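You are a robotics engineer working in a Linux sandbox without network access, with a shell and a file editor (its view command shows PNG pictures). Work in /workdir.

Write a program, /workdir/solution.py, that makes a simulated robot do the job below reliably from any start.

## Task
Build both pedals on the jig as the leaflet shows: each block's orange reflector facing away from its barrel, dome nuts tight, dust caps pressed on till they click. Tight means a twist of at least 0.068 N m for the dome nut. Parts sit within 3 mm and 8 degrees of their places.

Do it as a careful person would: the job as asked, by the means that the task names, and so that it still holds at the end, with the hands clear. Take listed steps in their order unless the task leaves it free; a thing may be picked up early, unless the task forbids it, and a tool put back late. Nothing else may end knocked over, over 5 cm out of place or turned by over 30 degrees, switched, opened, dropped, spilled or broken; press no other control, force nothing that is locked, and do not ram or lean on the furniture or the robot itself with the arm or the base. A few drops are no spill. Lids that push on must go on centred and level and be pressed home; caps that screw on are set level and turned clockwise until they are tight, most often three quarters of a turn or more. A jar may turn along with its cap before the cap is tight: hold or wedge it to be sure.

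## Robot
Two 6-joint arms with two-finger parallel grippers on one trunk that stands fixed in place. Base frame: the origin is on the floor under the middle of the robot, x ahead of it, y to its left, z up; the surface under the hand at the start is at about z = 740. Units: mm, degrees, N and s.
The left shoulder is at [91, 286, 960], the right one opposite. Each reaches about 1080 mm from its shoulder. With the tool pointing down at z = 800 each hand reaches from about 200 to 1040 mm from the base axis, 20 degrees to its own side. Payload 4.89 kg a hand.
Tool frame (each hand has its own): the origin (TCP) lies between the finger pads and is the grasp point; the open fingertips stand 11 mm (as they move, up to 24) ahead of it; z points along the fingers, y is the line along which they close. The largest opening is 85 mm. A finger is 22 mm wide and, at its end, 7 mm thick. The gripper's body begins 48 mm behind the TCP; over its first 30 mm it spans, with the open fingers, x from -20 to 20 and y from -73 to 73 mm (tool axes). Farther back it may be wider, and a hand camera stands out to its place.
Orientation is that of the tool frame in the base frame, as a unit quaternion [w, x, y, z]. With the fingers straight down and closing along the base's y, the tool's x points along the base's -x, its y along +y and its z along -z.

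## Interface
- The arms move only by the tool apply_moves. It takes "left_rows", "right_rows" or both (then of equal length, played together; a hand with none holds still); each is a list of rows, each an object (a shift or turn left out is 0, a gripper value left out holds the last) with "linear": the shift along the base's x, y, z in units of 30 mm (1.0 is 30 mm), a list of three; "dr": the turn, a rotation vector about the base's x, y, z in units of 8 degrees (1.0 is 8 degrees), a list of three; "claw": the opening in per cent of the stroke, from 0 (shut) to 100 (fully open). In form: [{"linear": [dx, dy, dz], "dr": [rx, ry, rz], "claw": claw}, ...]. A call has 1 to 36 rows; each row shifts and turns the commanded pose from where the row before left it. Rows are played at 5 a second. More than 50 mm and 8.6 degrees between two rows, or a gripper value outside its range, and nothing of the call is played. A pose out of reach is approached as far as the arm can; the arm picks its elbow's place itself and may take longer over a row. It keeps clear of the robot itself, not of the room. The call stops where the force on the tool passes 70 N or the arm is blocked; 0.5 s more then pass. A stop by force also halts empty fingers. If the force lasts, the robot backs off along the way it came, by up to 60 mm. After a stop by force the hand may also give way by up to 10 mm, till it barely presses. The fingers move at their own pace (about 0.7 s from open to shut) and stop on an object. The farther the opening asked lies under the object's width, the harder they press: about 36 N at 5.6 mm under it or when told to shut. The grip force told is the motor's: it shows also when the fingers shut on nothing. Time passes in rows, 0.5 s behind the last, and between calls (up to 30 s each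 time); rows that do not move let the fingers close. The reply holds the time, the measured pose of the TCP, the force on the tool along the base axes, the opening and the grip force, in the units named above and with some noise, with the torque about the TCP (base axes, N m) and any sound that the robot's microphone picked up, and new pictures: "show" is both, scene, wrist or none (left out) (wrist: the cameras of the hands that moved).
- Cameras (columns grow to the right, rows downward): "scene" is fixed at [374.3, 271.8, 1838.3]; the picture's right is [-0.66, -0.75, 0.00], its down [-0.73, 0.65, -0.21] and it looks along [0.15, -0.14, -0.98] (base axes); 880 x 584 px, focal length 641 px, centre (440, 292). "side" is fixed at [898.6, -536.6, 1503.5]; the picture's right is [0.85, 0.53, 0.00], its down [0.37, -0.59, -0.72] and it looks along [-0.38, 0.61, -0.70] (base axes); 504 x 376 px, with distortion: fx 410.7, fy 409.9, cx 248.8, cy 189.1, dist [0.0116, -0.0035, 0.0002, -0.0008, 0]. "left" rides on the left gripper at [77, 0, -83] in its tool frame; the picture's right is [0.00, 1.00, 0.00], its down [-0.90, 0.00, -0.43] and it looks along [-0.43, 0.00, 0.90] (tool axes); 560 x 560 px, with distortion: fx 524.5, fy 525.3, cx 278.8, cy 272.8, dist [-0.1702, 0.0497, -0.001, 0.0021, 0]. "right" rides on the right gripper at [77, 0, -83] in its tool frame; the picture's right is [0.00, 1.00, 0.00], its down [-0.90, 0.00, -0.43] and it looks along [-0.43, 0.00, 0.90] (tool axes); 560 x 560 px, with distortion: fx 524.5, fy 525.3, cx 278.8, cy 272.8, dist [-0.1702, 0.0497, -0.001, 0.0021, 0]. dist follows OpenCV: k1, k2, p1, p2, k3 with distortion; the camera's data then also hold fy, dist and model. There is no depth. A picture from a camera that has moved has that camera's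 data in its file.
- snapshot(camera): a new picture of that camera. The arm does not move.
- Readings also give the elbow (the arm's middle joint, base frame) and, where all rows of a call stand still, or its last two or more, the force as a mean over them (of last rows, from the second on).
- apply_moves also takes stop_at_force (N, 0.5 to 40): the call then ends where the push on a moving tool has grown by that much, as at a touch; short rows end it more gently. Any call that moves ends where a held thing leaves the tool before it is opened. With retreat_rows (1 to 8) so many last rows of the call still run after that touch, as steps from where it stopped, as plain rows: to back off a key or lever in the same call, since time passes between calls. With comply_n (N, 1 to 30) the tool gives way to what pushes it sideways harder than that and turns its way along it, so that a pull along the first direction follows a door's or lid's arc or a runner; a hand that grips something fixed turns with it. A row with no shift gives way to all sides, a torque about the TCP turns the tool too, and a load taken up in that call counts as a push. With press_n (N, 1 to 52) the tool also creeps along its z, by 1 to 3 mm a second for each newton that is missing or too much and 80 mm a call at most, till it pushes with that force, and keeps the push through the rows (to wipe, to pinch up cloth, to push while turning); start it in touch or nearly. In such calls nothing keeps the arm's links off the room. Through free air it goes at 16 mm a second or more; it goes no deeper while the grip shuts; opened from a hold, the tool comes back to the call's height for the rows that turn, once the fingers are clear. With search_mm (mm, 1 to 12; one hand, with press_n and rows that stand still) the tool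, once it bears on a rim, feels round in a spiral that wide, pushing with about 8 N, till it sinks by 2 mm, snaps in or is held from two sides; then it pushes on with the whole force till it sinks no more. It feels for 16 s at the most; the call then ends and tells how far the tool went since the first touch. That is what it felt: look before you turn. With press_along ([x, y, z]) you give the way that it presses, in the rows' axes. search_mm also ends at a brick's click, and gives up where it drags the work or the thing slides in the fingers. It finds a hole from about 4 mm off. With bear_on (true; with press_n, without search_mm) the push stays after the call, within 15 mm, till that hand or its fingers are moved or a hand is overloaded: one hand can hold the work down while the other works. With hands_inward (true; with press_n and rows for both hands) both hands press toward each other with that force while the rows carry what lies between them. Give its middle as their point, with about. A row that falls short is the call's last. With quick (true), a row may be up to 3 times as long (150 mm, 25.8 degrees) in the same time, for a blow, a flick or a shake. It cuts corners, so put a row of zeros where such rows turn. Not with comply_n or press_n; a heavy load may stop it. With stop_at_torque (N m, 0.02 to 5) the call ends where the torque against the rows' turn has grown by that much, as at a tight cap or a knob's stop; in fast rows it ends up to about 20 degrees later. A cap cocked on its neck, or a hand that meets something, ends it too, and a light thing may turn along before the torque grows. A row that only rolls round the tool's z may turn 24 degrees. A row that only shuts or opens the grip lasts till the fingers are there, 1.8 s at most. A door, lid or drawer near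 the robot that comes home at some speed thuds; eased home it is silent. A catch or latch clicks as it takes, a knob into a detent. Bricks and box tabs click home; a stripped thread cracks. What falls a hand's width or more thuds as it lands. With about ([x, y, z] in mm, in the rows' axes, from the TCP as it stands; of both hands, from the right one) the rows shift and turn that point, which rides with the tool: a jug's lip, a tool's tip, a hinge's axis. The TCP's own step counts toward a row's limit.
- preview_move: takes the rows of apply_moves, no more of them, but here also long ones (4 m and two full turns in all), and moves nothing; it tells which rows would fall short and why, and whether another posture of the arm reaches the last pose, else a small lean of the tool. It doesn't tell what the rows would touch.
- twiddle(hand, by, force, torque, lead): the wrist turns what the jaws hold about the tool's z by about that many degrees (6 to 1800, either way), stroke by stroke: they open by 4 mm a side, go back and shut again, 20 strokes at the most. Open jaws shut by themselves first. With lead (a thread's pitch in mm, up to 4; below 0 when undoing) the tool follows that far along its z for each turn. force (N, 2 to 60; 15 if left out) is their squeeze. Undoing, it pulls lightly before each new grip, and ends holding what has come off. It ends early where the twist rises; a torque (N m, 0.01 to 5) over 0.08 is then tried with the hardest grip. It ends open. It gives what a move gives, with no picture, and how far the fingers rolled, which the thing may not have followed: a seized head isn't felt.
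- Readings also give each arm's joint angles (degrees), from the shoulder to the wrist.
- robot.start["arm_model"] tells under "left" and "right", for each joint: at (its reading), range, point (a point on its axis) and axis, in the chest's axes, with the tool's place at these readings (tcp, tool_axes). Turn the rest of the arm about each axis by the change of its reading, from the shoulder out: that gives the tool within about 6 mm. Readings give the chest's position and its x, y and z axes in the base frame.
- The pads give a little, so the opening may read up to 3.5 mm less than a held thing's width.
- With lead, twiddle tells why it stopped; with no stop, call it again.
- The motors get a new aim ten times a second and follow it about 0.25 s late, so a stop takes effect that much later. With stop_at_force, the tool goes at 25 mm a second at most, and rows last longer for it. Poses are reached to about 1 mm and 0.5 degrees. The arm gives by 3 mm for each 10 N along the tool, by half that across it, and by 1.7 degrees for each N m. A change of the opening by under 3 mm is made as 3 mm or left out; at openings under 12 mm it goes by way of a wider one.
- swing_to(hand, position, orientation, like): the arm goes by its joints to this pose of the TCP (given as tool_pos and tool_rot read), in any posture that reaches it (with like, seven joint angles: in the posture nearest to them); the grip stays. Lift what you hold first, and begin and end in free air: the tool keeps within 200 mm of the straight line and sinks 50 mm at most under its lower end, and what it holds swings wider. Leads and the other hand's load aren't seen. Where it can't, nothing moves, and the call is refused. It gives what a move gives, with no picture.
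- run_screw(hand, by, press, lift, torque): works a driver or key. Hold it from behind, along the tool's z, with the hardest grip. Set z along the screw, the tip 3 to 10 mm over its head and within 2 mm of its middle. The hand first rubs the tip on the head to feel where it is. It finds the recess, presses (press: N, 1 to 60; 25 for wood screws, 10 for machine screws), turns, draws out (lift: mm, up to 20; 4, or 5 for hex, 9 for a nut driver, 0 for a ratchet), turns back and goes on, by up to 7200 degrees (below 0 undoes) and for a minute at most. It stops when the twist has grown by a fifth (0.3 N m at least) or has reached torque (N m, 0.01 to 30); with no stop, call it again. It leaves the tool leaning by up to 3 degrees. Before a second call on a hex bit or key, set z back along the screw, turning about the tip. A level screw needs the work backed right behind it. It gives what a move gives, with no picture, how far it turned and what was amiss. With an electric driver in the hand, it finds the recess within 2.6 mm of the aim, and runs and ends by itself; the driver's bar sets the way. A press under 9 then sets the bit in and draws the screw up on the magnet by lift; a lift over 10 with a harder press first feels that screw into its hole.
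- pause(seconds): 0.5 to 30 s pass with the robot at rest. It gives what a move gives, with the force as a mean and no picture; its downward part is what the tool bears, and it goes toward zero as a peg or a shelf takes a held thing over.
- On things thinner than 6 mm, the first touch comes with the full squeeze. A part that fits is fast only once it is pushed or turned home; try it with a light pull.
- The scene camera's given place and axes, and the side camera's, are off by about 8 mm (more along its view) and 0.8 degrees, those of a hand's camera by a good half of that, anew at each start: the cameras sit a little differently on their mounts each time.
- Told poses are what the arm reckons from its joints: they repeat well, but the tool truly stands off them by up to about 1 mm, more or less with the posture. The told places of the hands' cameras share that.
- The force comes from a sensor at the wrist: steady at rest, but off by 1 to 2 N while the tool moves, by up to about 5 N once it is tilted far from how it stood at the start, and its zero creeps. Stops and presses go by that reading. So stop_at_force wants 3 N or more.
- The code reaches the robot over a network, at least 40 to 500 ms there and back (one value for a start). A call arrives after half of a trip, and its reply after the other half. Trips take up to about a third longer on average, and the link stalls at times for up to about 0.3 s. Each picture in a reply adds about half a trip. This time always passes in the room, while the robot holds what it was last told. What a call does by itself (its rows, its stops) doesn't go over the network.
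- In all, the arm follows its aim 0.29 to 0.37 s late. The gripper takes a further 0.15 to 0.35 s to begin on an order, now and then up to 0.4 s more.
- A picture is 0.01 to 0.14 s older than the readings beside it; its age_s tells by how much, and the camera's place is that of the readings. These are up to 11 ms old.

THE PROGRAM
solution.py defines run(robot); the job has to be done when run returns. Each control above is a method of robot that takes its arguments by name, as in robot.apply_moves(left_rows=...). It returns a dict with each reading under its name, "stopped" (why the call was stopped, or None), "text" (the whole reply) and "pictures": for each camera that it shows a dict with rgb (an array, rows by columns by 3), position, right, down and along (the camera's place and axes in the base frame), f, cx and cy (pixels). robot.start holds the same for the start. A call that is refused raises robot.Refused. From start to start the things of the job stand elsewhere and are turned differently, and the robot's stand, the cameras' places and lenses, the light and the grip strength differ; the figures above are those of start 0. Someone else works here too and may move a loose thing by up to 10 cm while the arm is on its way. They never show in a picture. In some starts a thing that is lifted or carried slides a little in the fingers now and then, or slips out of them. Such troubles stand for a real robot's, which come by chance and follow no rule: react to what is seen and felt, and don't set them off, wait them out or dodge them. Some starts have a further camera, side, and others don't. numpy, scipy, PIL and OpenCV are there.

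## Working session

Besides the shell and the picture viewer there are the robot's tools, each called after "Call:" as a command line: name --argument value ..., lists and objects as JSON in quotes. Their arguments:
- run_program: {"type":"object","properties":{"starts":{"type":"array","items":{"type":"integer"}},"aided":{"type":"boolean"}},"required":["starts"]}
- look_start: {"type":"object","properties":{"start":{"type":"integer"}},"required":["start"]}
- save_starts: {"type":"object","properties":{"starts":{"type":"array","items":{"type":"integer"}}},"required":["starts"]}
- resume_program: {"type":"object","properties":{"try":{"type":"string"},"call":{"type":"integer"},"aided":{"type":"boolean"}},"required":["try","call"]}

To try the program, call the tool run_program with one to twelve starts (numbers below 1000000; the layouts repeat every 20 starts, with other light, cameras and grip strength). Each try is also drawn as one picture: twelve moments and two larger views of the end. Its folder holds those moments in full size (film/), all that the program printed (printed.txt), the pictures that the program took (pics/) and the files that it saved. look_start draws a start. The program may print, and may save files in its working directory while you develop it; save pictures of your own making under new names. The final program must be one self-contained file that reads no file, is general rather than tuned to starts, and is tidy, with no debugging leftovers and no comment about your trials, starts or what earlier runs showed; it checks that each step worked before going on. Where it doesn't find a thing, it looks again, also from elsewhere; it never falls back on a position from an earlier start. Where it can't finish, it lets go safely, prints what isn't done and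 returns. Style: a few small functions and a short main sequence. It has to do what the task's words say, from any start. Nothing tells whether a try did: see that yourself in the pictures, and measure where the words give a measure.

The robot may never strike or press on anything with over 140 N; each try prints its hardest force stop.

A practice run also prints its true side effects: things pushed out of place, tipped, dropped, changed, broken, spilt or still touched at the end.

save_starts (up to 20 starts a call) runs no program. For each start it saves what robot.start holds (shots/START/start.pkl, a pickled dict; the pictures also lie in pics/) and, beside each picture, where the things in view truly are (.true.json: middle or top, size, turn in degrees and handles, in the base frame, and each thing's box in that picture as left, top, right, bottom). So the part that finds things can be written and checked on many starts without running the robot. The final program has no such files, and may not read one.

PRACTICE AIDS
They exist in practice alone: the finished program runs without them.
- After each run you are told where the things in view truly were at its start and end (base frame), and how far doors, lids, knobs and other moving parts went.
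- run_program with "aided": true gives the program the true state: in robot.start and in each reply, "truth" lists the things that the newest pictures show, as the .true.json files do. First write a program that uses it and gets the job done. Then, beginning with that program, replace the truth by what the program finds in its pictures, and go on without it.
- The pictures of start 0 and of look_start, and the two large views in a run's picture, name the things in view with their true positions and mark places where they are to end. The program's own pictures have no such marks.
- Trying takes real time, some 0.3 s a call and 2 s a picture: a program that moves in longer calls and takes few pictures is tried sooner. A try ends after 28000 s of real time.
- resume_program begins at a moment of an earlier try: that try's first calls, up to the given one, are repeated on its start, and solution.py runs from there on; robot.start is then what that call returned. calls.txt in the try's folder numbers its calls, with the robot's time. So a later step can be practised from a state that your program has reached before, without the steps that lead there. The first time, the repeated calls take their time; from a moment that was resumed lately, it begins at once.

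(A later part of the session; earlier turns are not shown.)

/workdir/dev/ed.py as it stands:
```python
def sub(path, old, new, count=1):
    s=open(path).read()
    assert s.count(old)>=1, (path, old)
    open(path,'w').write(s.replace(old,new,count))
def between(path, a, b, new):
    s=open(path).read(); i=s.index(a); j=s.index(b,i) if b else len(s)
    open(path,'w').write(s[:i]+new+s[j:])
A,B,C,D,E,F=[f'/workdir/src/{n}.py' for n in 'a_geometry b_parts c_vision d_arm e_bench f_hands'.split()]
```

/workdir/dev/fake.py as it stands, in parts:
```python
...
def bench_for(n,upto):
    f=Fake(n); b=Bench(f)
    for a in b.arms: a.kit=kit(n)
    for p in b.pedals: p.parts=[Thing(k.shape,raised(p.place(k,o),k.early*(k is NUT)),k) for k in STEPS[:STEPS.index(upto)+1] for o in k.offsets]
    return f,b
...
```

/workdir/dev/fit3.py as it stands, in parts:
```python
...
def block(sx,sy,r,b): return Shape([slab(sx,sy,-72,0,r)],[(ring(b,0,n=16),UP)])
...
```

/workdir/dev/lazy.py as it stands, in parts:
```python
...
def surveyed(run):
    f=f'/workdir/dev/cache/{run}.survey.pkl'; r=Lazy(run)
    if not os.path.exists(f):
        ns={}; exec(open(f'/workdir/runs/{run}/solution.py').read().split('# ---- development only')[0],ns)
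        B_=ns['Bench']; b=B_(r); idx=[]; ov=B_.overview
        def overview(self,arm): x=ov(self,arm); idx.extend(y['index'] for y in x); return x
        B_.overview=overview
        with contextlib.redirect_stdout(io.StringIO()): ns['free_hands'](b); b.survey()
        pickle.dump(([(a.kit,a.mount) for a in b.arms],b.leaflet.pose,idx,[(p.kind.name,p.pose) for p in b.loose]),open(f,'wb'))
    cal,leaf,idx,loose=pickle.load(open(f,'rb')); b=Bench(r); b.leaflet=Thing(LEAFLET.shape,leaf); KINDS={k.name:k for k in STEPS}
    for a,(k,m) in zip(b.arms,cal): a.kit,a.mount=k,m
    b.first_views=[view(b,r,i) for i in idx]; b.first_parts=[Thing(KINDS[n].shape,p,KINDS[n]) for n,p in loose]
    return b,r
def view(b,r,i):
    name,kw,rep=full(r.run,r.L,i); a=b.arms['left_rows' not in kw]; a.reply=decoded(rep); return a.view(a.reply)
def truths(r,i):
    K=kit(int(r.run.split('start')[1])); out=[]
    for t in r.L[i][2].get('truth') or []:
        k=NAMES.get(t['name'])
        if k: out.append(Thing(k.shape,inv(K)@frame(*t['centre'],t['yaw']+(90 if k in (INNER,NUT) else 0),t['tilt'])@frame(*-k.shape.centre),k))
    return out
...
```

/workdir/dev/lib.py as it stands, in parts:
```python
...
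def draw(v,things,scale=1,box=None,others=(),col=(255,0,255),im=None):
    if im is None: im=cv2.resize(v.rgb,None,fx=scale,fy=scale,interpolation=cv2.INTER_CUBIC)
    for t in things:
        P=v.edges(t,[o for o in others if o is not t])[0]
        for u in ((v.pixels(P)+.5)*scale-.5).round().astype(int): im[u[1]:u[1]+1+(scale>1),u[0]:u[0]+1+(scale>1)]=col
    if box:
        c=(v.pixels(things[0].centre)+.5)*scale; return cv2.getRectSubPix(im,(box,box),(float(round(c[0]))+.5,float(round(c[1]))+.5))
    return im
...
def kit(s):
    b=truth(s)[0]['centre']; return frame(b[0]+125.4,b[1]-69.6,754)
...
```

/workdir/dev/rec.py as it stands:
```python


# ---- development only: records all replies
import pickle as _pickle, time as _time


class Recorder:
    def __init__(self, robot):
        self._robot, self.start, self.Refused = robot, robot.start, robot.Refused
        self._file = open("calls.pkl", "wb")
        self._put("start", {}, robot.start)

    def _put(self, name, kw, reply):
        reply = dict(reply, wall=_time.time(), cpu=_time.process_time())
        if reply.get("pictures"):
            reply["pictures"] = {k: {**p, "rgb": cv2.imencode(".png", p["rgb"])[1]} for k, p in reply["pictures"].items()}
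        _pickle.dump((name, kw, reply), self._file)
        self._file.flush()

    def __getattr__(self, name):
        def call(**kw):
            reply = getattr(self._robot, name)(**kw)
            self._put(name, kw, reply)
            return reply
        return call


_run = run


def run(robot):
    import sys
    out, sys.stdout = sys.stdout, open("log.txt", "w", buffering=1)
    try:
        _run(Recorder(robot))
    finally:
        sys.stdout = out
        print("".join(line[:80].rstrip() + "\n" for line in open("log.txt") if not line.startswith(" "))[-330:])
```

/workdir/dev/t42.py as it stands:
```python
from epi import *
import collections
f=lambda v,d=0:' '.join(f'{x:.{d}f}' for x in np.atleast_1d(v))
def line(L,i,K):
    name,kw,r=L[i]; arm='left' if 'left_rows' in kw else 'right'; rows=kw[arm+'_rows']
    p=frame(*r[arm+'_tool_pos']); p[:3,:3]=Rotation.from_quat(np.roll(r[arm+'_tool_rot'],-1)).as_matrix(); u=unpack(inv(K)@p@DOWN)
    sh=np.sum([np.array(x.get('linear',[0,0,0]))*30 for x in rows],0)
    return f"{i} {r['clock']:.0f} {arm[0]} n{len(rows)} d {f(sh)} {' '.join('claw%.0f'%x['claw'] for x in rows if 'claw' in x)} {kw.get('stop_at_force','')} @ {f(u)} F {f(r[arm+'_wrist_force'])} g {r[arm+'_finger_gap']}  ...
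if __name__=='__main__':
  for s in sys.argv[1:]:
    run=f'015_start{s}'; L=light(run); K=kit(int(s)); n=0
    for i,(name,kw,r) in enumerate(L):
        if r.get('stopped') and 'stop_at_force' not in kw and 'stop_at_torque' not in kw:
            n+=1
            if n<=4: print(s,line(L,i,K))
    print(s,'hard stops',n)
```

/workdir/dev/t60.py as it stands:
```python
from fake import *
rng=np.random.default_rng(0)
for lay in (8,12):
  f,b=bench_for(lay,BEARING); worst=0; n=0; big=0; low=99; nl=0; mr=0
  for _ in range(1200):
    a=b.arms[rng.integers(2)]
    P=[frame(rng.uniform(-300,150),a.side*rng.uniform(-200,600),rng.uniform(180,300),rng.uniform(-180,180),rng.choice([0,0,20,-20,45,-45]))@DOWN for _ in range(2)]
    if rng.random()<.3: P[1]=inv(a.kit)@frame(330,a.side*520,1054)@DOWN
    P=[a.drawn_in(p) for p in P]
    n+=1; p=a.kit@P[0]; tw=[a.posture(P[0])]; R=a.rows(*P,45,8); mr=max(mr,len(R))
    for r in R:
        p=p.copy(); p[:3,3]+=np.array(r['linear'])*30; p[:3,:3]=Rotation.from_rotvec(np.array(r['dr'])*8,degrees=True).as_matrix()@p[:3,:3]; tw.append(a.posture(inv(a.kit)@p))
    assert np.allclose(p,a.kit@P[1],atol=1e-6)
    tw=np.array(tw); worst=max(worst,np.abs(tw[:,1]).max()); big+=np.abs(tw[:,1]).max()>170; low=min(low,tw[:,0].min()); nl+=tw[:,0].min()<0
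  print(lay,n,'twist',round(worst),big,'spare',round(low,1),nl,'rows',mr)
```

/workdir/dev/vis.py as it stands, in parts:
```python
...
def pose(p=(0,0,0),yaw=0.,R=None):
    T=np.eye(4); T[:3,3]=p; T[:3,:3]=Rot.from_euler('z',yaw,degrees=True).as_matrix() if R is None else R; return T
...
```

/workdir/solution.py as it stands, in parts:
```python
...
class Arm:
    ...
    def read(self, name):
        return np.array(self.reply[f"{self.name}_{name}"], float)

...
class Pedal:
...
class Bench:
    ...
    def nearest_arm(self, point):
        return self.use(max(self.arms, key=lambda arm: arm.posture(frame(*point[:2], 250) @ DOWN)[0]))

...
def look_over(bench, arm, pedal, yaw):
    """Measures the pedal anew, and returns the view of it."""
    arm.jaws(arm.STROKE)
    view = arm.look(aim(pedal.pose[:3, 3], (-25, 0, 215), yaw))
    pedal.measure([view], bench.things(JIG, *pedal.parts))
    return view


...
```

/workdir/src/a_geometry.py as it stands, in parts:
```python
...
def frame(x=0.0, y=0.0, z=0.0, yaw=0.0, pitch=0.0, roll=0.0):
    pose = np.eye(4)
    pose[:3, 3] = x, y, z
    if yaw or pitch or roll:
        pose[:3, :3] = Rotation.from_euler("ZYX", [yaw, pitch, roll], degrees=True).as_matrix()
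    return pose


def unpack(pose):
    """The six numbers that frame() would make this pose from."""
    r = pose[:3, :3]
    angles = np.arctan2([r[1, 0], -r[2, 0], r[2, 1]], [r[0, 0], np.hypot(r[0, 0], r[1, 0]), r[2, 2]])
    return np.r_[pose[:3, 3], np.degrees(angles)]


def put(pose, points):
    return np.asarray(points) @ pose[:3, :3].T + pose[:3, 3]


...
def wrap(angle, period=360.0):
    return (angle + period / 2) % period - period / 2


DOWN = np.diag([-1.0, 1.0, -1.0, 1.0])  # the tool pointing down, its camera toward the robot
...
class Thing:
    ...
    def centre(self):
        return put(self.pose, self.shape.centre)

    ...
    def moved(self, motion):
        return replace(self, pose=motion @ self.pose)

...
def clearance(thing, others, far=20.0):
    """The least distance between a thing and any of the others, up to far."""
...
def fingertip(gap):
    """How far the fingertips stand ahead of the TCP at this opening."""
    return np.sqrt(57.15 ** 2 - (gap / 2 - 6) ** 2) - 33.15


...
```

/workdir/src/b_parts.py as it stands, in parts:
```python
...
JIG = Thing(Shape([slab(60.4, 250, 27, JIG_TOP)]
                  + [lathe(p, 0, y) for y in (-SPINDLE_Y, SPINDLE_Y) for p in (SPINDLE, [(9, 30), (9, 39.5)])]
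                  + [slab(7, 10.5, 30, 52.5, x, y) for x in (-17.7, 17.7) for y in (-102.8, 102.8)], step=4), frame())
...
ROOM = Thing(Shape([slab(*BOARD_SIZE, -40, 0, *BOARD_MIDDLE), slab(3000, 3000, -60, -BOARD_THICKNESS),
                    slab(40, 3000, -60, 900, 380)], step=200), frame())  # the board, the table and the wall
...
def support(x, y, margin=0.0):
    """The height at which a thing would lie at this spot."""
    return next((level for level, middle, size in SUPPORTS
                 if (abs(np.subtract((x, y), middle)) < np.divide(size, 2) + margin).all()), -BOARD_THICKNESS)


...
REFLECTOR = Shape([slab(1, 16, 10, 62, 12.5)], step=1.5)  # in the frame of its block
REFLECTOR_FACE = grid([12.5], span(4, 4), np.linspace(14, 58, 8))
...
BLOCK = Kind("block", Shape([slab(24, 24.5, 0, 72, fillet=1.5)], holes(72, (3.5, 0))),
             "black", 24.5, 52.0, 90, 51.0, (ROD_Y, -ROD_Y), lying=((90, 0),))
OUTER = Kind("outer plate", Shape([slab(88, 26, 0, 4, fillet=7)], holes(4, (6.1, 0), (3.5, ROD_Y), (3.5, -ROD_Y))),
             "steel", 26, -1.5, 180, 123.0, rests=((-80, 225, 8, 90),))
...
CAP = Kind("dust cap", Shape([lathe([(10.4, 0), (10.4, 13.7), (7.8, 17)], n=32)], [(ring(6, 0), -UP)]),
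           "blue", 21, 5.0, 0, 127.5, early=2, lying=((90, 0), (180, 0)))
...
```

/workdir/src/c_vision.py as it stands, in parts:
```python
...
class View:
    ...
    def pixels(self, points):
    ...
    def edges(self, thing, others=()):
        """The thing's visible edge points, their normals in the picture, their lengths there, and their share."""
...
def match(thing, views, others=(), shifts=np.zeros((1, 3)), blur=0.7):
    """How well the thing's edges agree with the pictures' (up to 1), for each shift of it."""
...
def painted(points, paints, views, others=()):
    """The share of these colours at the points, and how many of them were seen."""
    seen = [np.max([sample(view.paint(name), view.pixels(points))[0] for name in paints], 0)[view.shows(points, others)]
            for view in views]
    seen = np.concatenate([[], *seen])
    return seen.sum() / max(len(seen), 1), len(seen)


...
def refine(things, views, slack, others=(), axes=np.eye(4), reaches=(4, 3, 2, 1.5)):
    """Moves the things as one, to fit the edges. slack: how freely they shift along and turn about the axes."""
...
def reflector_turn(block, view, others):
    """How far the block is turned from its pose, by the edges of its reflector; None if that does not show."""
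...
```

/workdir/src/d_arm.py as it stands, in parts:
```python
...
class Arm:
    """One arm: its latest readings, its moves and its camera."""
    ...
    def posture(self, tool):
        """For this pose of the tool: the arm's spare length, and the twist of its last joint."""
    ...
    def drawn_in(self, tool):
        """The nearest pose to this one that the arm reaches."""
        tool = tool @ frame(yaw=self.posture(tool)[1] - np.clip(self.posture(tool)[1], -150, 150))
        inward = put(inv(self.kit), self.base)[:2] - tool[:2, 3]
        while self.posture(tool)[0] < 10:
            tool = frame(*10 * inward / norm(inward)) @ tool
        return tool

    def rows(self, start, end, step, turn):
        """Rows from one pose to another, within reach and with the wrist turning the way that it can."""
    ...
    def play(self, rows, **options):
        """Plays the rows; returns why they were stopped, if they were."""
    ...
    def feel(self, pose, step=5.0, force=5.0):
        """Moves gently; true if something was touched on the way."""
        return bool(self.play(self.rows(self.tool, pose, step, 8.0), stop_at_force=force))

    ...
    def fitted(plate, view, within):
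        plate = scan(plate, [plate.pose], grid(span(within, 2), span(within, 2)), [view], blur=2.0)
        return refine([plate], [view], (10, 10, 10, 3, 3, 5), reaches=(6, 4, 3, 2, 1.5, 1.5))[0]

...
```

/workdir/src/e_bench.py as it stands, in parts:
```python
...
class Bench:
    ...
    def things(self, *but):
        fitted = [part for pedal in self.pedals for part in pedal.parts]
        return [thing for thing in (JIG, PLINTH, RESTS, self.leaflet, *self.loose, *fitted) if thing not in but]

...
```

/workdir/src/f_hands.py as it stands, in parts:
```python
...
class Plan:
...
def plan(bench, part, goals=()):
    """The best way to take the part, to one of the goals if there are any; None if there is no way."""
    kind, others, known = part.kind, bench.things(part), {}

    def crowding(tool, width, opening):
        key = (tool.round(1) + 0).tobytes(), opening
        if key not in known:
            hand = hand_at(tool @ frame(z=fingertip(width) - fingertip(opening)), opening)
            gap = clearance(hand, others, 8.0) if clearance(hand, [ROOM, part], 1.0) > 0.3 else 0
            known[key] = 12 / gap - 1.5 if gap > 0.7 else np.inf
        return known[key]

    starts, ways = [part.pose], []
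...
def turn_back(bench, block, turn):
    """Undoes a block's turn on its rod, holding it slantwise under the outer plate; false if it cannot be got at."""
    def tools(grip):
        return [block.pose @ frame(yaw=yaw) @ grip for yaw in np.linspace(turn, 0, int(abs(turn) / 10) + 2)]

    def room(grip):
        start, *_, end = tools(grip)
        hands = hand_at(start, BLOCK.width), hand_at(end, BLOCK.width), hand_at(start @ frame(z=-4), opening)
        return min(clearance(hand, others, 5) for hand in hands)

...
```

```bash
cd /workdir/dev; export OMP_NUM_THREADS=1 OPENBLAS_NUM_THREADS=1; cat > e61.py <<'E'
from ed import *
between(D,'    def rows(self, start, end, step, turn):','    def play(self','''    def rows(self, start, end, step, turn, splits=4):
        """Rows from one pose to another, within reach and with the wrist turning the way that it can."""
        (spare_start, twist_start), (spare_end, twist_end) = self.posture(start), self.posture(end)
        shift, spin = (end - start)[:3, 3], Rotation.from_matrix(end[:3, :3] @ start[:3, :3].T).as_rotvec(degrees=True)
        halfway = frame(*shift / 2) @ start
        far = abs(twist_end - twist_start) > 100 or norm(shift[:2]) > 300
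        if far:
            halfway = halfway @ frame(yaw=self.posture(halfway)[1] - (twist_start + twist_end) / 2)
        else:
            halfway[:3, :3] = Rotation.from_rotvec(spin / 2, degrees=True).as_matrix() @ start[:3, :3]
        if splits and (far or self.posture(halfway)[0] < min(spare_start, spare_end, 10) - 4):
            halfway = self.drawn_in(halfway)
            return self.rows(start, halfway, step, turn, splits - 1) + self.rows(halfway, end, step, turn, splits - 1)
        n, axes = int(np.ceil(max(norm(shift) / step, norm(spin) / turn) - 1e-6)), self.kit[:3, :3]
        return [{"linear": list(axes @ shift / n / 30), "dr": list(axes @ spin / n / 8)} for _ in range(n)]

''')
E
python e61.py; (python t60.py 2>&1 | tail -8) & (timeout 560 python t8.py 0 2 4 5 7 13 14 15 18 2>&1 | cut -c1-330); wait
cat > t62.py <<'E'
from fake import *
import collections
for lay in map(int,sys.argv[1:]):
    f,b=bench_for(lay,CAP); f.width=24.5; o=[]; t0=time.time()
    for p in b.pedals:
        for k in p.fitted(BLOCK):
            s=''
            for turn in (6,-6,20,-20,45):
                got=[]
                for a in b.arms: a.feel=lambda pose,step=5,force=5,a=a:(got.append((a,pose)),Arm.feel(a,pose,step,force))[1]
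                ok=turn_back(b,k,turn)
                if not ok: s+=' --'; continue
                a,t=got[0]; g=unpack(inv(k.pose@frame(yaw=turn))@t@frame(z=fingertip(24.5))@DOWN)
                s+=' %s%d/%d/%d'%(a.name[0],round(g[0]),round(g[2]),round(abs(g[4])))
            o.append(s)
    print(lay,' |'.join(o),round(time.time()-t0),flush=True)
E
python t62.py 0 2 4 6 8 10 12 14 16 18 > /tmp/a.txt 2>&1 & python t62.py 1 3 5 7 9 11 13 15 17 19 > /tmp/b.txt 2>&1; wait; cat /tmp/a.txt /tmp/b.txt
```

```text
8 1200 twist 154 0 spare -1.7 2 rows 45
12 1200 twist 154 0 spare -11.0 1 rows 45
0 out l/c1.6 | out r/c1.6 4
2 blo r->(-145 0 tilt 0 drop 0) l | out l/c1.6 | out r/c1.6 4
4 out l/c1.6 | out r/c1.6 3
5 out l/c1.6 | out r/c1.6 3
7 out l/c1.6 | out r/c1.6 3
13 out l/c1.6 | out r/c1.6 3
14 out l/c1.6 | out r/c1.6 3
15 blo r/l23 | out l/c1.6 | out r/c1.6 3
18 out l/c1.6 | out r/c1.6 3
0  l2/22/40 l2/22/40 l2/22/40 l2/22/40 l2/22/40 | l10/22/24 l10/22/24 l10/22/24 l10/22/24 l10/38/24 | l10/22/24 l10/22/24 l10/22/24 l10/22/24 l10/38/24 | r2/22/40 r2/22/40 r2/22/40 r2/22/40 r2/22/40 23
2  l2/22/40 l2/22/40 l2/22/40 l2/22/40 l2/22/40 | r10/22/24 l10/22/24 r10/22/24 l10/22/24 -- | l10/22/24 l10/22/24 l10/22/24 l10/22/24 l10/38/24 | r2/22/40 r2/22/40 r2/22/40 r2/22/40 r10/22/24 21
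4  l2/22/40 l2/22/40 l2/22/40 l2/22/40 l2/22/40 | l10/22/24 l10/22/24 l10/22/24 l10/22/24 l10/38/24 | r10/22/24 r10/22/24 r10/22/24 r10/22/24 l10/38/24 | r2/22/40 r2/22/40 r2/22/40 r2/22/40 r2/22/40 22
6  l2/22/40 l2/22/40 l2/22/40 l2/22/40 l2/22/40 | r10/22/24 l10/22/24 r10/22/24 l10/22/24 -- | l10/22/24 l10/22/24 l10/22/24 l10/22/24 l10/38/24 | r2/22/40 r2/22/40 r2/22/40 r2/22/40 r10/22/24 23
8  l2/22/40 l2/22/40 l2/22/40 l2/22/40 l2/22/40 | r10/22/24 l10/22/24 r10/22/24 l10/22/24 -- | l10/22/24 l10/22/24 l10/22/24 l10/22/24 l10/38/24 | r2/22/40 r2/22/40 r2/22/40 r2/22/40 r10/22/24 23
10  l2/22/40 l2/22/40 l2/22/40 l2/22/40 l2/22/40 | l10/22/24 l10/22/24 l10/22/24 l10/22/24 l10/38/24 | l10/22/24 l10/22/24 l10/22/24 l10/22/24 l10/38/24 | r2/22/40 r2/22/40 r2/22/40 r2/22/40 r2/22/40 24
12  l2/22/40 l2/22/40 l2/22/40 l2/22/40 l2/22/40 | l10/22/24 l10/22/24 l10/22/24 l10/22/24 -- | l10/22/24 l10/22/24 l10/22/24 l10/22/24 l10/38/24 | r2/22/40 r2/22/40 r2/22/40 r2/22/40 -- 22
14  l2/22/40 l2/22/40 l2/22/40 l2/22/40 l2/22/40 | l10/22/24 l10/22/24 l10/22/24 l10/22/24 l10/38/24 | l10/22/24 l10/22/24 l10/22/24 l10/22/24 l10/38/24 | r2/22/40 r2/22/40 r2/22/40 r2/22/40 r2/22/40 22
16  l2/22/40 l2/22/40 l2/22/40 l2/22/40 l2/22/40 | l10/22/24 l10/22/24 l10/22/24 l10/22/24 -- | l10/22/24 l10/22/24 l10/22/24 l10/22/24 l10/38/24 | r2/22/40 r2/22/40 r2/22/40 r2/22/40 -- 23
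18  l2/22/40 l2/22/40 l2/22/40 l2/22/40 l2/22/40 | l10/22/24 l10/22/24 l10/22/24 l10/22/24 -- | l10/22/24 l10/22/24 l10/22/24 l10/22/24 l10/38/24 | r2/22/40 r2/22/40 r2/22/40 r2/22/40 r2/22/40 23
1  l2/22/40 l2/22/40 l2/22/40 l2/22/40 l2/22/40 | r10/22/24 l10/22/24 r10/22/24 l10/22/24 -- | l10/22/24 l10/22/24 l10/22/24 l10/22/24 l10/38/24 | r2/22/40 r2/22/40 r2/22/40 r2/22/40 r10/22/24 23
3  l2/22/40 l2/22/40 l2/22/40 l2/22/40 l2/22/40 | l10/22/24 l10/22/24 l10/22/24 l10/22/24 l10/38/24 | r10/22/24 r10/22/24 r10/22/24 l10/22/24 l10/38/24 | r2/22/40 r2/22/40 r2/22/40 r2/22/40 r2/22/40 20
5  l2/22/40 l2/22/40 l2/22/40 l2/22/40 l2/22/40 | l10/22/24 l10/22/24 l10/22/24 l10/22/24 -- | l10/22/24 l10/22/24 l10/22/24 l10/22/24 l10/38/24 | r2/22/40 r2/22/40 r2/22/40 r2/22/40 r6/22/32 21
7  l2/22/40 l2/22/40 l2/22/40 l2/22/40 l2/22/40 | l10/22/24 l10/22/24 l10/22/24 l10/22/24 l10/38/24 | l10/22/24 l10/22/24 l10/22/24 l10/22/24 l10/38/24 | r2/22/40 r2/22/40 r2/22/40 r2/22/40 r2/22/40 23
9  l2/22/40 l2/22/40 l2/22/40 l2/22/40 l2/22/40 | l10/22/24 l10/22/24 l10/22/24 l10/22/24 -- | l10/22/24 l10/22/24 l10/22/24 l10/22/24 l10/38/24 | r2/22/40 r2/22/40 r2/22/40 r2/22/40 r6/22/32 22
11  l2/22/40 l2/22/40 l2/22/40 l2/22/40 l2/22/40 | l10/22/24 l10/22/24 l10/22/24 l10/22/24 r10/38/24 | r10/22/24 r10/22/24 r10/22/24 r10/22/24 l10/38/24 | r2/22/40 r2/22/40 r2/22/40 r2/22/40 r2/22/40 24
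13  l2/22/40 l2/22/40 l2/22/40 l2/22/40 l2/22/40 | l10/22/24 l10/22/24 l10/22/24 l10/22/24 l10/38/24 | r10/22/24 r10/22/24 r10/22/24 r10/22/24 l10/38/24 | r2/22/40 r2/22/40 r2/22/40 r2/22/40 r2/22/40 22
15  l2/22/40 l2/22/40 l2/22/40 l2/22/40 l2/22/40 | l10/22/24 l10/22/24 r10/38/32 l10/22/24 -- | l10/22/24 l10/22/24 l10/22/24 l10/22/24 l10/38/24 | r2/22/40 r2/22/40 r2/22/40 r2/22/40 -- 21
17  l2/22/40 l2/22/40 l2/22/40 l2/22/40 l2/22/40 | l10/22/24 l10/22/24 l10/22/24 l10/22/24 -- | l10/22/24 l10/22/24 l10/22/24 l10/22/24 l10/38/24 | r2/22/40 r2/22/40 r2/22/40 r2/22/40 r6/22/32 22
19  l2/22/40 l2/22/40 l2/22/40 l2/22/40 l2/22/40 | l10/22/24 l10/22/24 l10/22/24 l10/22/24 -- | l10/22/24 l10/22/24 l10/22/24 l10/22/24 l10/38/24 | r2/22/40 r2/22/40 r2/22/40 r2/22/40 -- 23
```

```bash
cd /workdir/dev; export OMP_NUM_THREADS=1 OPENBLAS_NUM_THREADS=1; cat > e62.py <<'E'
from ed import *
sub(F,'''        return [block.pose @ frame(yaw=yaw) @ grip for yaw in np.linspace(turn, 0, int(abs(turn) / 10) + 2)]''',
'''        return [block.pose @ frame(yaw=yaw) @ grip for yaw in np.linspace(np.clip(turn, -25, 25), 0, 3)]''')
sub(F,"start, *_, end = tools(grip)","start, _, end = tools(grip)")
E
python e62.py; sed -i 's/for turn in (6,-6,20,-20,45)/for turn in (45,-45)/' t62.py; (python t62.py 2 5 12 15 16 19 2>&1) & (python fake.py 2>&1 | tail -20); wait; cat t54.py; grep -n "turned_block\|reflector_shift" ../src/*.py
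```

```text
2  l2/22/40 l2/22/40 | r9/22/24 l9/22/24 | l9/22/24 l9/22/24 | r2/22/40 r2/22/40 9
5  l2/22/40 l2/22/40 | l9/22/24 l9/22/24 | l9/22/24 l9/22/24 | r2/22/40 r2/22/40 8
12  l2/22/40 l2/22/40 | l9/22/24 l9/22/24 | l9/22/24 l9/22/24 | r2/22/40 r2/22/40 9
15  l2/22/40 l2/22/40 | -- l9/22/24 | l9/22/24 l9/22/24 | r2/22/40 r2/22/40 8
16  l2/22/40 l2/22/40 | l9/22/24 l9/22/24 | l9/22/24 l9/22/24 | r2/22/40 r2/22/40 9
  reflector None 0.0
  reflector None 0.0
  reflector None 0.0
  reflector None 0.0
  reflector None 0.0
a pedal or one of its blocks is out of line
  tight 0.0 11.3
  tight 0.0 11.3
  tight 0.0 11.3
  tight 0.0 11.3
284 [np.float64(127.0), np.float64(127.0), np.float64(127.0), np.float64(127.0)]
dome nut [ -54.4 -104.4    0. ] plan None drag [ -69. -104.   41.  180.   20.    0.] [-25. -25. -15.] clear 3.5 8s
dome nut [ -43. -136.    5.] plan None drag [ -36. -144.   42.   90.   -0.    0.] [-18. -30. -15.] clear 3.8 5s
dome nut [-59. 109.   5.] plan None drag [-68. 123.  38. 150.  20.   0.] [-35.  -0. -15.] clear 3.8 6s
dome nut [-67.  95.   5.] plan 0 drag [-69. 109.  40. 120.  20.   0.] [-35.   0. -15.] clear 4.8 4s
dome nut [-43.  97.  28.] plan 1.5 drag [-50.  97.  73.   0.  -0.   0.] [-34.  -9. -15.] clear 6.7 4s
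dome nut [-66.  38.   5.] plan 0 drag [-71.  32.  40. 180.  20.   0.] [-34.  -9. -15.] clear 6.2 5s
outer plate [-76. 225.  21.] plan None drag [-83. 225.  66.   0.  -0.   0.] [ 35.   0. -15.] clear 20.0 1s
dome nut [ 20. -75.  32.] plan None drag [ 35. -75.  73.   0.  20.   0.] [ 35.  -0. -15.] clear 3.3 9s
dome nut [-5.  5. 32.] plan 1.5 drag [-5. -2. 77. 90. -0.  0.] [-35.  -0. -15.] clear 9.4 3s
19  l2/22/40 l2/22/40 | l9/22/24 l9/22/24 | l9/22/24 l9/22/24 | r2/22/40 r2/22/40 9
from lib import *
O=sum((pickle.load(open(f,'rb')) for f in glob.glob('cache/refl_*.pkl')),[]); A=np.array([o[2:] for o in O]); print(len(A))
az=abs(np.degrees(np.arctan2(A[:,2],A[:,1])))
for d0,d1 in ((40,100),(100,170),(170,260)):
  for a0,a1 in ((0,15),(15,40),(40,60)):
    m=(A[:,1]>=d0)&(A[:,1]<d1)&(az>=a0)&(az<a1)&(A[:,6]>.5)
    if m.sum(): print(d0,a0,m.sum(),'err',A[m,4:6].mean(0),A[m,4:6].std(0),abs(A[m,4:6]).max(0),'match',A[m,6].min().round(2),'paint',A[m,7].min().round(2),'at',np.median(A[m,8:],0))
print((A[:,6]<=.5).sum(),'poor'); print(A[abs(A[:,0])>12][:,[0,1,2,4,5,6,7]])
```

```bash
cd /workdir/dev; export OMP_NUM_THREADS=1 OPENBLAS_NUM_THREADS=1; cat t53.py; cat t55.py; cat epi.py; ls cache | head -40
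```

```text
from lazy import *
def measure(block,view,others,R):
    poses=[block.pose@frame(yaw=y) for y in span(60,3)]
    t=scan(Thing(R,block.pose),poses,grid(span(1,1),span(1,1)),[view],others)
    t,=refine([t],[view],(1.5,1.5,1.5,0,0,30),others,reaches=(3,2,1.5,1.5,1.5))
    return t,match(t,[view],others)[0],painted(put(t.pose,REFLECTOR),('orange',),[view],others)[0]
if __name__=='__main__':
  out=[]
  for run in sys.argv[1:]:
    try: b,r=surveyed(run)
    except Exception as e: print(run,repr(e)[:80]); continue
    b.first_views=[]
    for i in [i for i in range(len(r.L)) if r.L[i][2]['pictures']]:
        T=truths(r,i); B=[t for t in T if t.kind is BLOCK and abs(t.centre[0])<8 and 85<t.centre[2]<89]
        if not B or r.L[i][2][('left' if 'left_rows' in r.L[i][1] else 'right')+'_finger_gap']<80: continue
        v=view(b,r,i)
        for t in B:
            y=t.centre[1]; sp=75*np.sign(y); out_=90*np.sign(y-sp); true=wrap(unpack(t.pose)[3]-out_,180)
            nom=Thing(BLOCK.shape,frame(*t.centre[:2]+np.random.randn(2)*.4,51,out_)); e=put(inv(nom.pose),v.eye)
            if e[0]<40 or abs(e[1])>1.5*e[0] or norm(e[:2])>260: continue
            others=[u for u in T if u is not t]+[JIG]
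            res=[measure(nom,v,others,R) for R in (Shape([slab(1,16,10,62,12.5)],step=1.5),Shape([slab(.01,16,10,62,13)],step=1.5))]
            out.append((run,i,true,*e,*[wrap(unpack(m.pose)[3]-out_)-true for m,_,_ in res],res[0][1],res[0][2],*(put(inv(nom.pose),res[0][0].centre))))
  pickle.dump(out,open(f'cache/refl_{sys.argv[1]}.pkl','wb'))
from t42 import *
run='016_start112'; L=light(run); K=kit(112); A=Arm(Stub(full(run,L,0)[2]),'right'); A.kit=K
A.reply=L[293][2]; p=K@A.tool; print(f(unpack(A.tool@DOWN)),f(A.posture(A.tool)))
for j,r in enumerate(L[294][1]['right_rows'],1):
    p=p.copy(); p[:3,3]+=np.array(r['linear'])*30; p[:3,:3]=Rotation.from_rotvec(np.array(r['dr'])*8,degrees=True).as_matrix()@p[:3,:3]
    if j%3==0 or j>27: print(j,f(unpack(inv(K)@p@DOWN)),f(A.posture(inv(K)@p)))
print(L[294][2]['right_joint angles'],f(A.posture(A.tool_in(L[294][2]))))
"""Episodes of a stress run: from each loss to the next good grip. Writes a light index of the calls."""
from lib import *
import os,re
def light(run):
    f=f'/workdir/dev/cache/{run}.light.pkl'
    if not os.path.exists(f):
        out=[]
        with open(f'/workdir/runs/{run}/calls.pkl','rb') as h:
            while True:
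                at=h.tell()
                try: n,kw,r=pickle.load(h)
                except (EOFError,pickle.UnpicklingError): break
                out.append((n,kw,{**r,'pictures':bool(r.get('pictures')),'at':at}))
        pickle.dump(out,open(f,'wb'))
    return pickle.load(open(f,'rb'))
def full(run,L,i):
    with open(f'/workdir/runs/{run}/calls.pkl','rb') as h: h.seek(L[i][2]['at']); return pickle.load(h)
def episodes(run):
    L=light(run); clocks=np.array([c[2]['clock'] for c in L]); lines=open(f'../runs/{run}/log.txt').read().splitlines(); out=[]
    for j,l in enumerate(lines):
        if l.startswith('DROP'): out.append(dict(kind=l[5:].split(' [')[0].rsplit(' ',2)[0],t0=float(lines[j+1].split()[-1]),line=j,troubles=[],drags=0))
        elif out and 'injected' not in l:
            if l.startswith('TROUBLE'): out[-1]['troubles'].append(l)
            if l.startswith('  drag'): out[-1]['drags']+=1
    for e,n in zip(out,out[1:]+[dict(t0=clocks[-1])]): e['t']=n['t0']-e['t0']; e['call']=int(np.argmin(abs(clocks-e['t0'])))
    return L,out
if __name__=='__main__':
  for s in sys.argv[2:]:
    run=f'{sys.argv[1]}_start{s}'; L,E=episodes(run)
    print(s,' '.join(f"{e['kind'].split()[-1][:3] if 'plate' not in e['kind'] else e['kind'][:3]}@{e['call']}:{e['t']:.0f}s"+(f"/T{len(e['troubles'])}" if e['troubles'] else '')+(f"/D{e['drags']}" if e['drags'] else '') for e in E))
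009_start0.light.pkl
009_start1.light.pkl
009_start12.light.pkl
009_start4.light.pkl
010_start0.light.pkl
010_start0.pkl
010_start1.light.pkl
010_start1.pkl
010_start12.light.pkl
010_start12.pkl
010_start4.light.pkl
010_start4.pkl
011_start22.light.pkl
011_start22.pkl
011_start23.light.pkl
011_start23.pkl
011_start25.light.pkl
011_start25.pkl
011_start26.light.pkl
011_start26.pkl
011_start27.light.pkl
011_start27.pkl
011_start28.light.pkl
011_start28.pkl
011_start29.light.pkl
011_start29.pkl
011_start31.light.pkl
011_start31.pkl
011_start33.light.pkl
011_start33.pkl
011_start36.light.pkl
011_start36.pkl
011_start37.light.pkl
011_start37.pkl
011_start39.light.pkl
011_start39.pkl
012_start40.pkl
012_start41.pkl
012_start42.pkl
012_start43.pkl
```

```bash
cd /workdir/dev; export OMP_NUM_THREADS=1 OPENBLAS_NUM_THREADS=1; cat > t63.py <<'E'
from fake import *
rng=np.random.default_rng(1)
for lay in (2,12,16,0):
    f,b=bench_for(lay,BLOCK); o=[]
    for z in (-1.2,-.6,0,.6):
        for pedal in b.pedals:
            part=Thing(OUTER.shape,frame(-145+rng.normal()*5,rng.normal()*20,z,rng.uniform(0,360),rng.normal()*.4,rng.normal()*.4),OUTER); b.loose=[part]
            place=pedal.place(OUTER,0); w=plan(b,part,[place@frame(yaw=t) for t in (0,180)])
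            o.append('%s%g'%(w.arm.name[0],w.short) if w else 'none(%d)'%unpack(part.pose)[3])
    print(lay,*o)
E
python t63.py
```

```text
2 none(51) none(147) l3 r3 l3 r3 l1.5 r1.5
12 none(93) none(53) l3 l3 l3 l3 l1.5 l1.5
16 none(76) none(135) l3 l3 l3 l3 l1.5 l1.5
0 none(131) none(102) l3 r3 l3 r3 l1.5 r1.5
```

```bash
cd /workdir/dev; export OMP_NUM_THREADS=1 OPENBLAS_NUM_THREADS=1; cat > e63.py <<'E'
from ed import *
sub(F,'''    kind, others, known = part.kind, bench.things(part), {}
''','''    kind, others, known = part.kind, bench.things(part), {}
    room = ROOM.moved(frame(z=np.clip(part.bottom - support(*part.centre[:2]), -2, 0)))  # no higher than the part's underside
''')
sub(F,"clearance(hand, [ROOM, part], 1.0)","clearance(hand, [room, part], 1.0)")
E
python e63.py; sed -i 's/for z in (-1.2,-.6,0,.6)/for z in (-2.5,-1.8,-1.2,-.6,0,.6)/' t63.py; python t63.py &
cat > t64.py <<'E'
from lazy import *
E=[];N=0;bad=[]
for run in sys.argv[1:]:
    try: b,r=surveyed(run)
    except Exception as e: print(run,repr(e)[:80]); continue
    b.first_views=[]
    for i in [i for i in range(len(r.L)) if r.L[i][2]['pictures']]:
        T=truths(r,i); B=[t for t in T if t.kind is BLOCK and abs(t.centre[0])<8 and 85<t.centre[2]<89]
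        if not B or r.L[i][2][('left' if 'left_rows' in r.L[i][1] else 'right')+'_finger_gap']<80: continue
        v=view(b,r,i)
        for t in B:
            y=t.centre[1]; sp=75*np.sign(y); out_=90*np.sign(y-sp); true=wrap(unpack(t.pose)[3]-out_,180)
            nom=Thing(BLOCK.shape,frame(*t.centre[:2]+np.random.randn(2)*.4,51,out_)); e=put(inv(nom.pose),v.eye)
            if not 40<e[0]<100 or abs(e[1])>1.1*e[0] or e[2]<200: continue
            m=reflector_turn(nom,v,[u for u in T if u is not t]+[JIG]); N+=1
            if m is None: bad.append((run,i,round(true),e.round().tolist()))
            else: E.append((true,m-true))
E=np.array(E); print(N,len(E),E[:,1].mean().round(2),E[:,1].std().round(2),abs(E[:,1]).max().round(1)); print(E[abs(E[:,0])>5].T); print(bad)
E
ls cache | grep survey | tr '\n' ' '; timeout 500 python t64.py $(ls cache | grep survey | grep 015 | sed 's/.survey.pkl//'); wait
```

```text
013_start62.survey.pkl 013_start68.survey.pkl 013_start69.survey.pkl 013_start71.survey.pkl 013_start77.survey.pkl 015_start81.survey.pkl 015_start82.survey.pkl 015_start84.survey.pkl 015_start85.survey.pkl 015_start86.survey.pkl 015_start87.survey.pkl 015_start88.survey.pkl 015_start90.survey.pkl 015_start92.survey.pkl 2 l3 r3 l3 r3 l3 r3 l1.5 r3 l3 r3 l1.5 r1.5
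12 l3 l3 l3 l3 l3 l3 l3 l3 l3 l1.5 l1.5 l1.5
16 l3 l3 l3 l3 l3 l3 l3 l1.5 l3 l3 l1.5 l1.5
0 l3 r3 l3 r3 l3 r3 l3 r3 l3 r3 l1.5 r1.5
729 708 -0.12 1.04 7.1
[[ -6.     7.     7.     7.     7.     7.     7.     7.     7.     7.     7.     7.     7.     7.     7.     7.     7.     7.     7.     7.     7.     7.     7.
    7.   -35.   -35.    11.    13.    13.    13.    13.    13.    13.    13.    13.    11.    13.    13.    13.    11.    13.    13.    11.    11.    13.    11.
   13.    11.    11.    11.    -7.    -7.    -6.    -8.  ]
 [ -0.41   0.16  -0.35  -0.59  -0.31   0.09   0.92  -0.6    0.34   0.65   0.77   0.39   0.24   0.54   0.53   0.24   0.     0.39   0.45   0.26   0.63   0.47   5.49
    0.7    0.35   0.19  -1.29  -0.58  -0.57   1.28   0.42  -0.66  -0.72  -0.74  -0.26   1.38  -0.5   -0.13  -2.12   3.49  -0.37  -0.28   3.93  -0.23  -0.48  -1.7
   -0.06   0.98   3.34  -0.83  -0.17   0.23   0.33  -1.37]]
[('015_start85', 1225, 0, [95.0, 8.0, 223.0]), ('015_start85', 1282, 0, [96.0, 8.0, 223.0]), ('015_start85', 1336, 0, [97.0, 7.0, 223.0]), ('015_start85', 2948, 0, [95.0, 8.0, 222.0]), ('015_start85', 3200, 0, [95.0, 7.0, 223.0]), ('015_start85', 3251, 0, [97.0, 7.0, 224.0]), ('015_start85', 3283, 0, [97.0, 7.0, 223.0]), ('015_start85', 3315, 0, [94.0, 6.0, 222.0]), ('015_start85', 3357, 0, [95.0, 7.0, 223.0]), ('015_start85', 3403, 0, [92.0, 13.0, 223.0]), ('015_start86', 702, 1, [43.0, 8.0, 225.0]), ('015_start86', 1022, 0, [66.0, 10.0, 236.0]), ('015_start86', 1037, 0, [66.0, 10.0, 236.0]), ('015_start86', 1051, 0, [66.0, 12.0, 236.0]), ('015_start86', 1057, 0, [66.0, 10.0, 236.0]), ('015_start86', 3075, 0, [99.0, -108.0, 237.0]), ('015_start87', 392, 3, [45.0, -39.0, 223.0]), ('015_start90', 325, 0, [63.0, -1.0, 230.0]), ('015_start90', 551, -2, [97.0, -52.0, 239.0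]), ('015_start90', 911, 1, [73.0, -64.0, 238.0]), ('015_start92', 287, 1, [70.0, -31.0, 231.0])]
```

```bash
cd /workdir/dev; export OMP_NUM_THREADS=1 OPENBLAS_NUM_THREADS=1; cat mont.py; cat > t65.py <<'E'
from lazy import *
ims=[]
for run,idx in (('015_start85',[(1225,95),(3200,95)]),('015_start86',[(702,43),(1022,66),(3075,99)]),('015_start87',[(392,45)]),('015_start90',[(325,63),(551,97),(911,73)]),('015_start92',[(287,70)])):
    b,r=surveyed(run); b.first_views=[]
    for i,ex in idx:
        T=truths(r,i); B=[t for t in T if t.kind is BLOCK and abs(t.centre[0])<8 and 85<t.centre[2]<89]; v=view(b,r,i)
        for t in B:
            y=t.centre[1]; sp=75*np.sign(y); out_=90*np.sign(y-sp)
            nom=Thing(BLOCK.shape,frame(*t.centre[:2],51,out_)); e=put(inv(nom.pose),v.eye)
            if abs(e[0]-ex)>3: continue
            oth=[u for u in T if u is not t]+[JIG]; R=Thing(REFLECTOR,nom.pose)
            R2,=refine([R],[v],(1.5,1.5,1.5,0,0,30),oth,reaches=(3,2,1.5,1.5,1.5))
            print(run,i,'paint',np.round(painted(put(nom.pose,REFLECTOR_FACE),('orange',),[v],oth),2),'match',match(R2,[v],oth).round(2),'share',round(v.edges(R,oth)[3],2),v.pixels(R.centre).round(),reflector_turn(nom,v,oth))
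            ims.append(draw(v,[R],2,250,oth))
cv2.imwrite('a.png',np.vstack([np.hstack(ims[:5]),np.hstack(ims[5:10])])[...,::-1])
E
python t65.py
```

```text
import pickle, numpy as np, cv2, sys
def mont(ims, nc):
    h=max(i.shape[0] for i in ims); w=max(i.shape[1] for i in ims)
    nr=(len(ims)+nc-1)//nc
    out=np.zeros((nr*h,nc*w,3),np.uint8)
    for k,i in enumerate(ims): out[k//nc*h:k//nc*h+i.shape[0],k%nc*w:k%nc*w+i.shape[1]]=i
    return out
def save(p,rgb): cv2.imwrite(p,np.ascontiguousarray(rgb[...,::-1]))
if __name__=='__main__':
    for b in range(0,20,4):
        ims=[pickle.load(open(f'shots/{s}/start.pkl','rb'))['pictures']['scene']['rgb'] for s in range(b,b+4)]
        save(f'dev/sc{b}.png',mont(ims,2))
    d=pickle.load(open('shots/0/start.pkl','rb'))['pictures']['scene']['rgb']
    save('dev/leaf.png',cv2.resize(d[0:260,120:450],None,fx=4,fy=4,interpolation=cv2.INTER_CUBIC))
015_start85 1225 paint [0. 0.] match [0.] share 0.0 [ 393. -222.] None
015_start85 3200 paint [0. 0.] match [0.] share 0.0 [ 400. -224.] None
015_start86 702 paint [ 1. 24.] match [0.8] share 1.0 [368.  59.] -0.35577432146094823
015_start86 702 paint [ 0.28 24.  ] match [0.81] share 1.0 [185.  57.] None
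015_start86 1022 paint [0. 0.] match [0.] share 0.0 [174. -95.] None
015_start86 3075 paint [0. 0.] match [0.] share 0.0 [-59. 101.] None
015_start87 392 paint [ 0.89 24.  ] match [0.71] share 1.0 [329. 162.] 0.7405850585598742
015_start87 392 paint [ 0.33 18.  ] match [0.67] share 0.42 [433.   7.] None
015_start90 325 paint [0. 0.] match [0.] share 0.0 [352. -96.] None
015_start90 551 paint [0. 0.] match [0.] share 0.0 [ 288. -306.] None
015_start90 911 paint [0. 0.] match [0.] share 0.0 [ 361. -236.] None
015_start92 287 paint [0. 0.] match [0.] share 0.0 [440. -68.] None
```

View /workdir/dev/a.png

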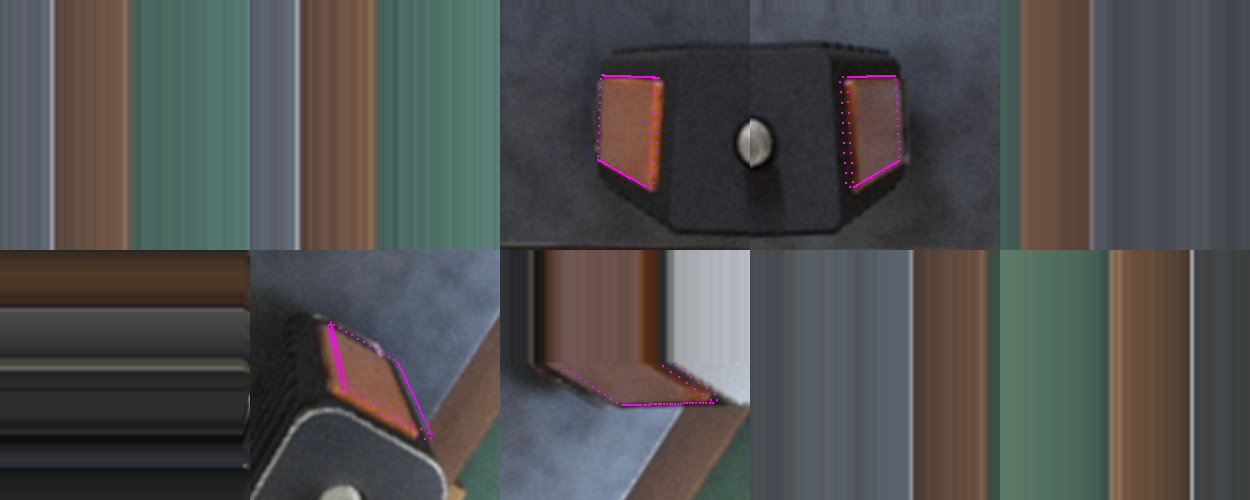

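```bash
cd /workdir/dev; grep -h "seated" ../runs/016_*/log.txt | sed 's/ *seated //; s/ \(left\|right\) [0-9.]* / /' | awk '{k=$1; v=($2 ~ /^-?[0-9]/)?$2:$3; if(!(k in m)||v<m[k])m[k]=v; n[k]++} END{for(k in m)print k,n[k],m[k]}'
cat > force.py <<'E'


# ---- development only: turns blocks on purpose
PATIENCE = 4200.0
_square, _done = square, set()


def square(bench):
    key = len(bench.pedals[0].fitted(CAP))
    if key not in _done:
        _done.add(key)
        rng = np.random.default_rng(int(bench.arms[0].reply["clock"] * 10))
        blocks = [block for pedal in bench.pedals for block in pedal.fitted(BLOCK)]
        block = blocks[rng.integers(4)]
        pedal = bench.pedals[int(block.centre[1] < 0)]
        look_over(bench, bench.nearest_arm(block.centre), pedal, unpack(block.pose)[3] + 180)
        turn, pose = rng.choice([-22, -12, 12, 22]), block.pose
        block.pose = pose @ frame(yaw=turn)
        try:
            print("  FORCED", key, block.centre.round(), turn, bench.arms[0].reply["clock"], turn_back(bench, block, -turn))
        finally:
            block.pose = pose
    return _square(bench)
E
python - <<'E'
import glob
src=''.join(open(f).read() for f in sorted(glob.glob('/workdir/src/*.py')))+open('/workdir/dev/force.py').read()+open('/workdir/dev/rec.py').read()
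compile(src,'s','exec'); open('/workdir/solution.py','w').write(src)
E
cat > t66.py <<'E'
from fake import *
exec(open('force.py').read())
Pedal.measure=lambda *a:None
import itertools
turns=itertools.cycle([12.,1.,0.,0.,0.])
reflector_turn=lambda *a: next(turns)
for n in (0,12):
    f,b=bench_for(n,CAP); f.width=24.5; _done.clear(); square(b); print(f.n)
E
python t66.py | tail -14; python - <<'E'
import ast,builtins
src=open('/workdir/solution.py').read(); t=ast.parse(src)
defined=set(dir(builtins))
for n in ast.walk(t):
    if isinstance(n,(ast.FunctionDef,ast.ClassDef)): defined.add(n.name)
    elif isinstance(n,ast.Name) and isinstance(n.ctx,ast.Store): defined.add(n.id)
    elif isinstance(n,ast.arg): defined.add(n.arg)
    elif isinstance(n,ast.alias): defined.add(n.asname or n.name)
    elif isinstance(n,ast.ExceptHandler) and n.name: defined.add(n.name)
used={n.id for n in ast.walk(t) if isinstance(n,ast.Name) and isinstance(n.ctx,ast.Load)}
attrs={n.attr for n in ast.walk(t) if isinstance(n,ast.Attribute)}
print('undefined',used-defined); print('unused',{n.name for n in ast.walk(t) if isinstance(n,(ast.FunctionDef,ast.ClassDef))}-used-attrs, {x.id for n in t.body if isinstance(n,ast.Assign) for y in n.targets for x in ast.walk(y) if isinstance(x,ast.Name)}-used)
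E
df -h /workdir | tail -1; du -sh /workdir/runs
```

```text
inner 24 0.73
barrel 24 0.59
block 51 0.21
bearing 24 0.79
dust 24 0.7
dome 49 -0.07
outer 26 0.71
  FORCED 1 [   0. -106.   87.] 12 0.0 True
  reflector None 0.0
  reflector None 0.0
  reflector None 0.0
  reflector None 0.0
  reflector None 0.0
  reflector None 0.0
  reflector None 0.0
  reflector None 0.0
  reflector None 0.0
  reflector None 0.0
  reflector None 0.0
  reflector None 0.0
undefined set()
unused {'__init__', '__getattr__'} set()
/dev/vda        252G   16G   66G  19% /
14G	/workdir/runsTraceback (most recent call last):
  File "/workdir/dev/t66.py", line 8, in <module>
    f,b=bench_for(n,CAP); f.width=24.5; _done.clear(); square(b); print(f.n)
                                                       ~~~~~~^^^
  File "<string>", line 23, in square
  File "core", line 1471, in square
lib.Trouble: a pedal or one of its blocks is out of line
```

```bash
cd /workdir/dev; sed -i 's/^reflector_turn=lambda/import lib; lib.reflector_turn=lambda/' t66.py; python t66.py | tr '\n' ';' | cut -c1-900; echo; grep -h "seated block" ../runs/016_*/log.txt | awk '{print $5}' | sort -n | head -8 | tr '\n' ' '; grep -h "seated dome" ../runs/016_*/log.txt | awk '{print $6}' | sort -n | head -8 | tr '\n' ' '
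```

```text
  FORCED 1 [   0. -106.   87.] 12 0.0 True;  reflector 12.0 0.0;  reflector 1.0 0.0;  reflector 0.0 0.0;  reflector 0.0 0.0;  reflector 0.0 0.0;59;  FORCED 1 [   0. -106.   87.] 12 0.0 True;  reflector 12.0 0.0;  reflector 1.0 0.0;  reflector 0.0 0.0;  reflector 0.0 0.0;  reflector 0.0 0.0;60;

0.21 0.28 0.28 0.35 0.36 0.37 0.37 0.38 -0.07 0.15 0.16 0.21 0.21 0.21 0.21 0.22 
```

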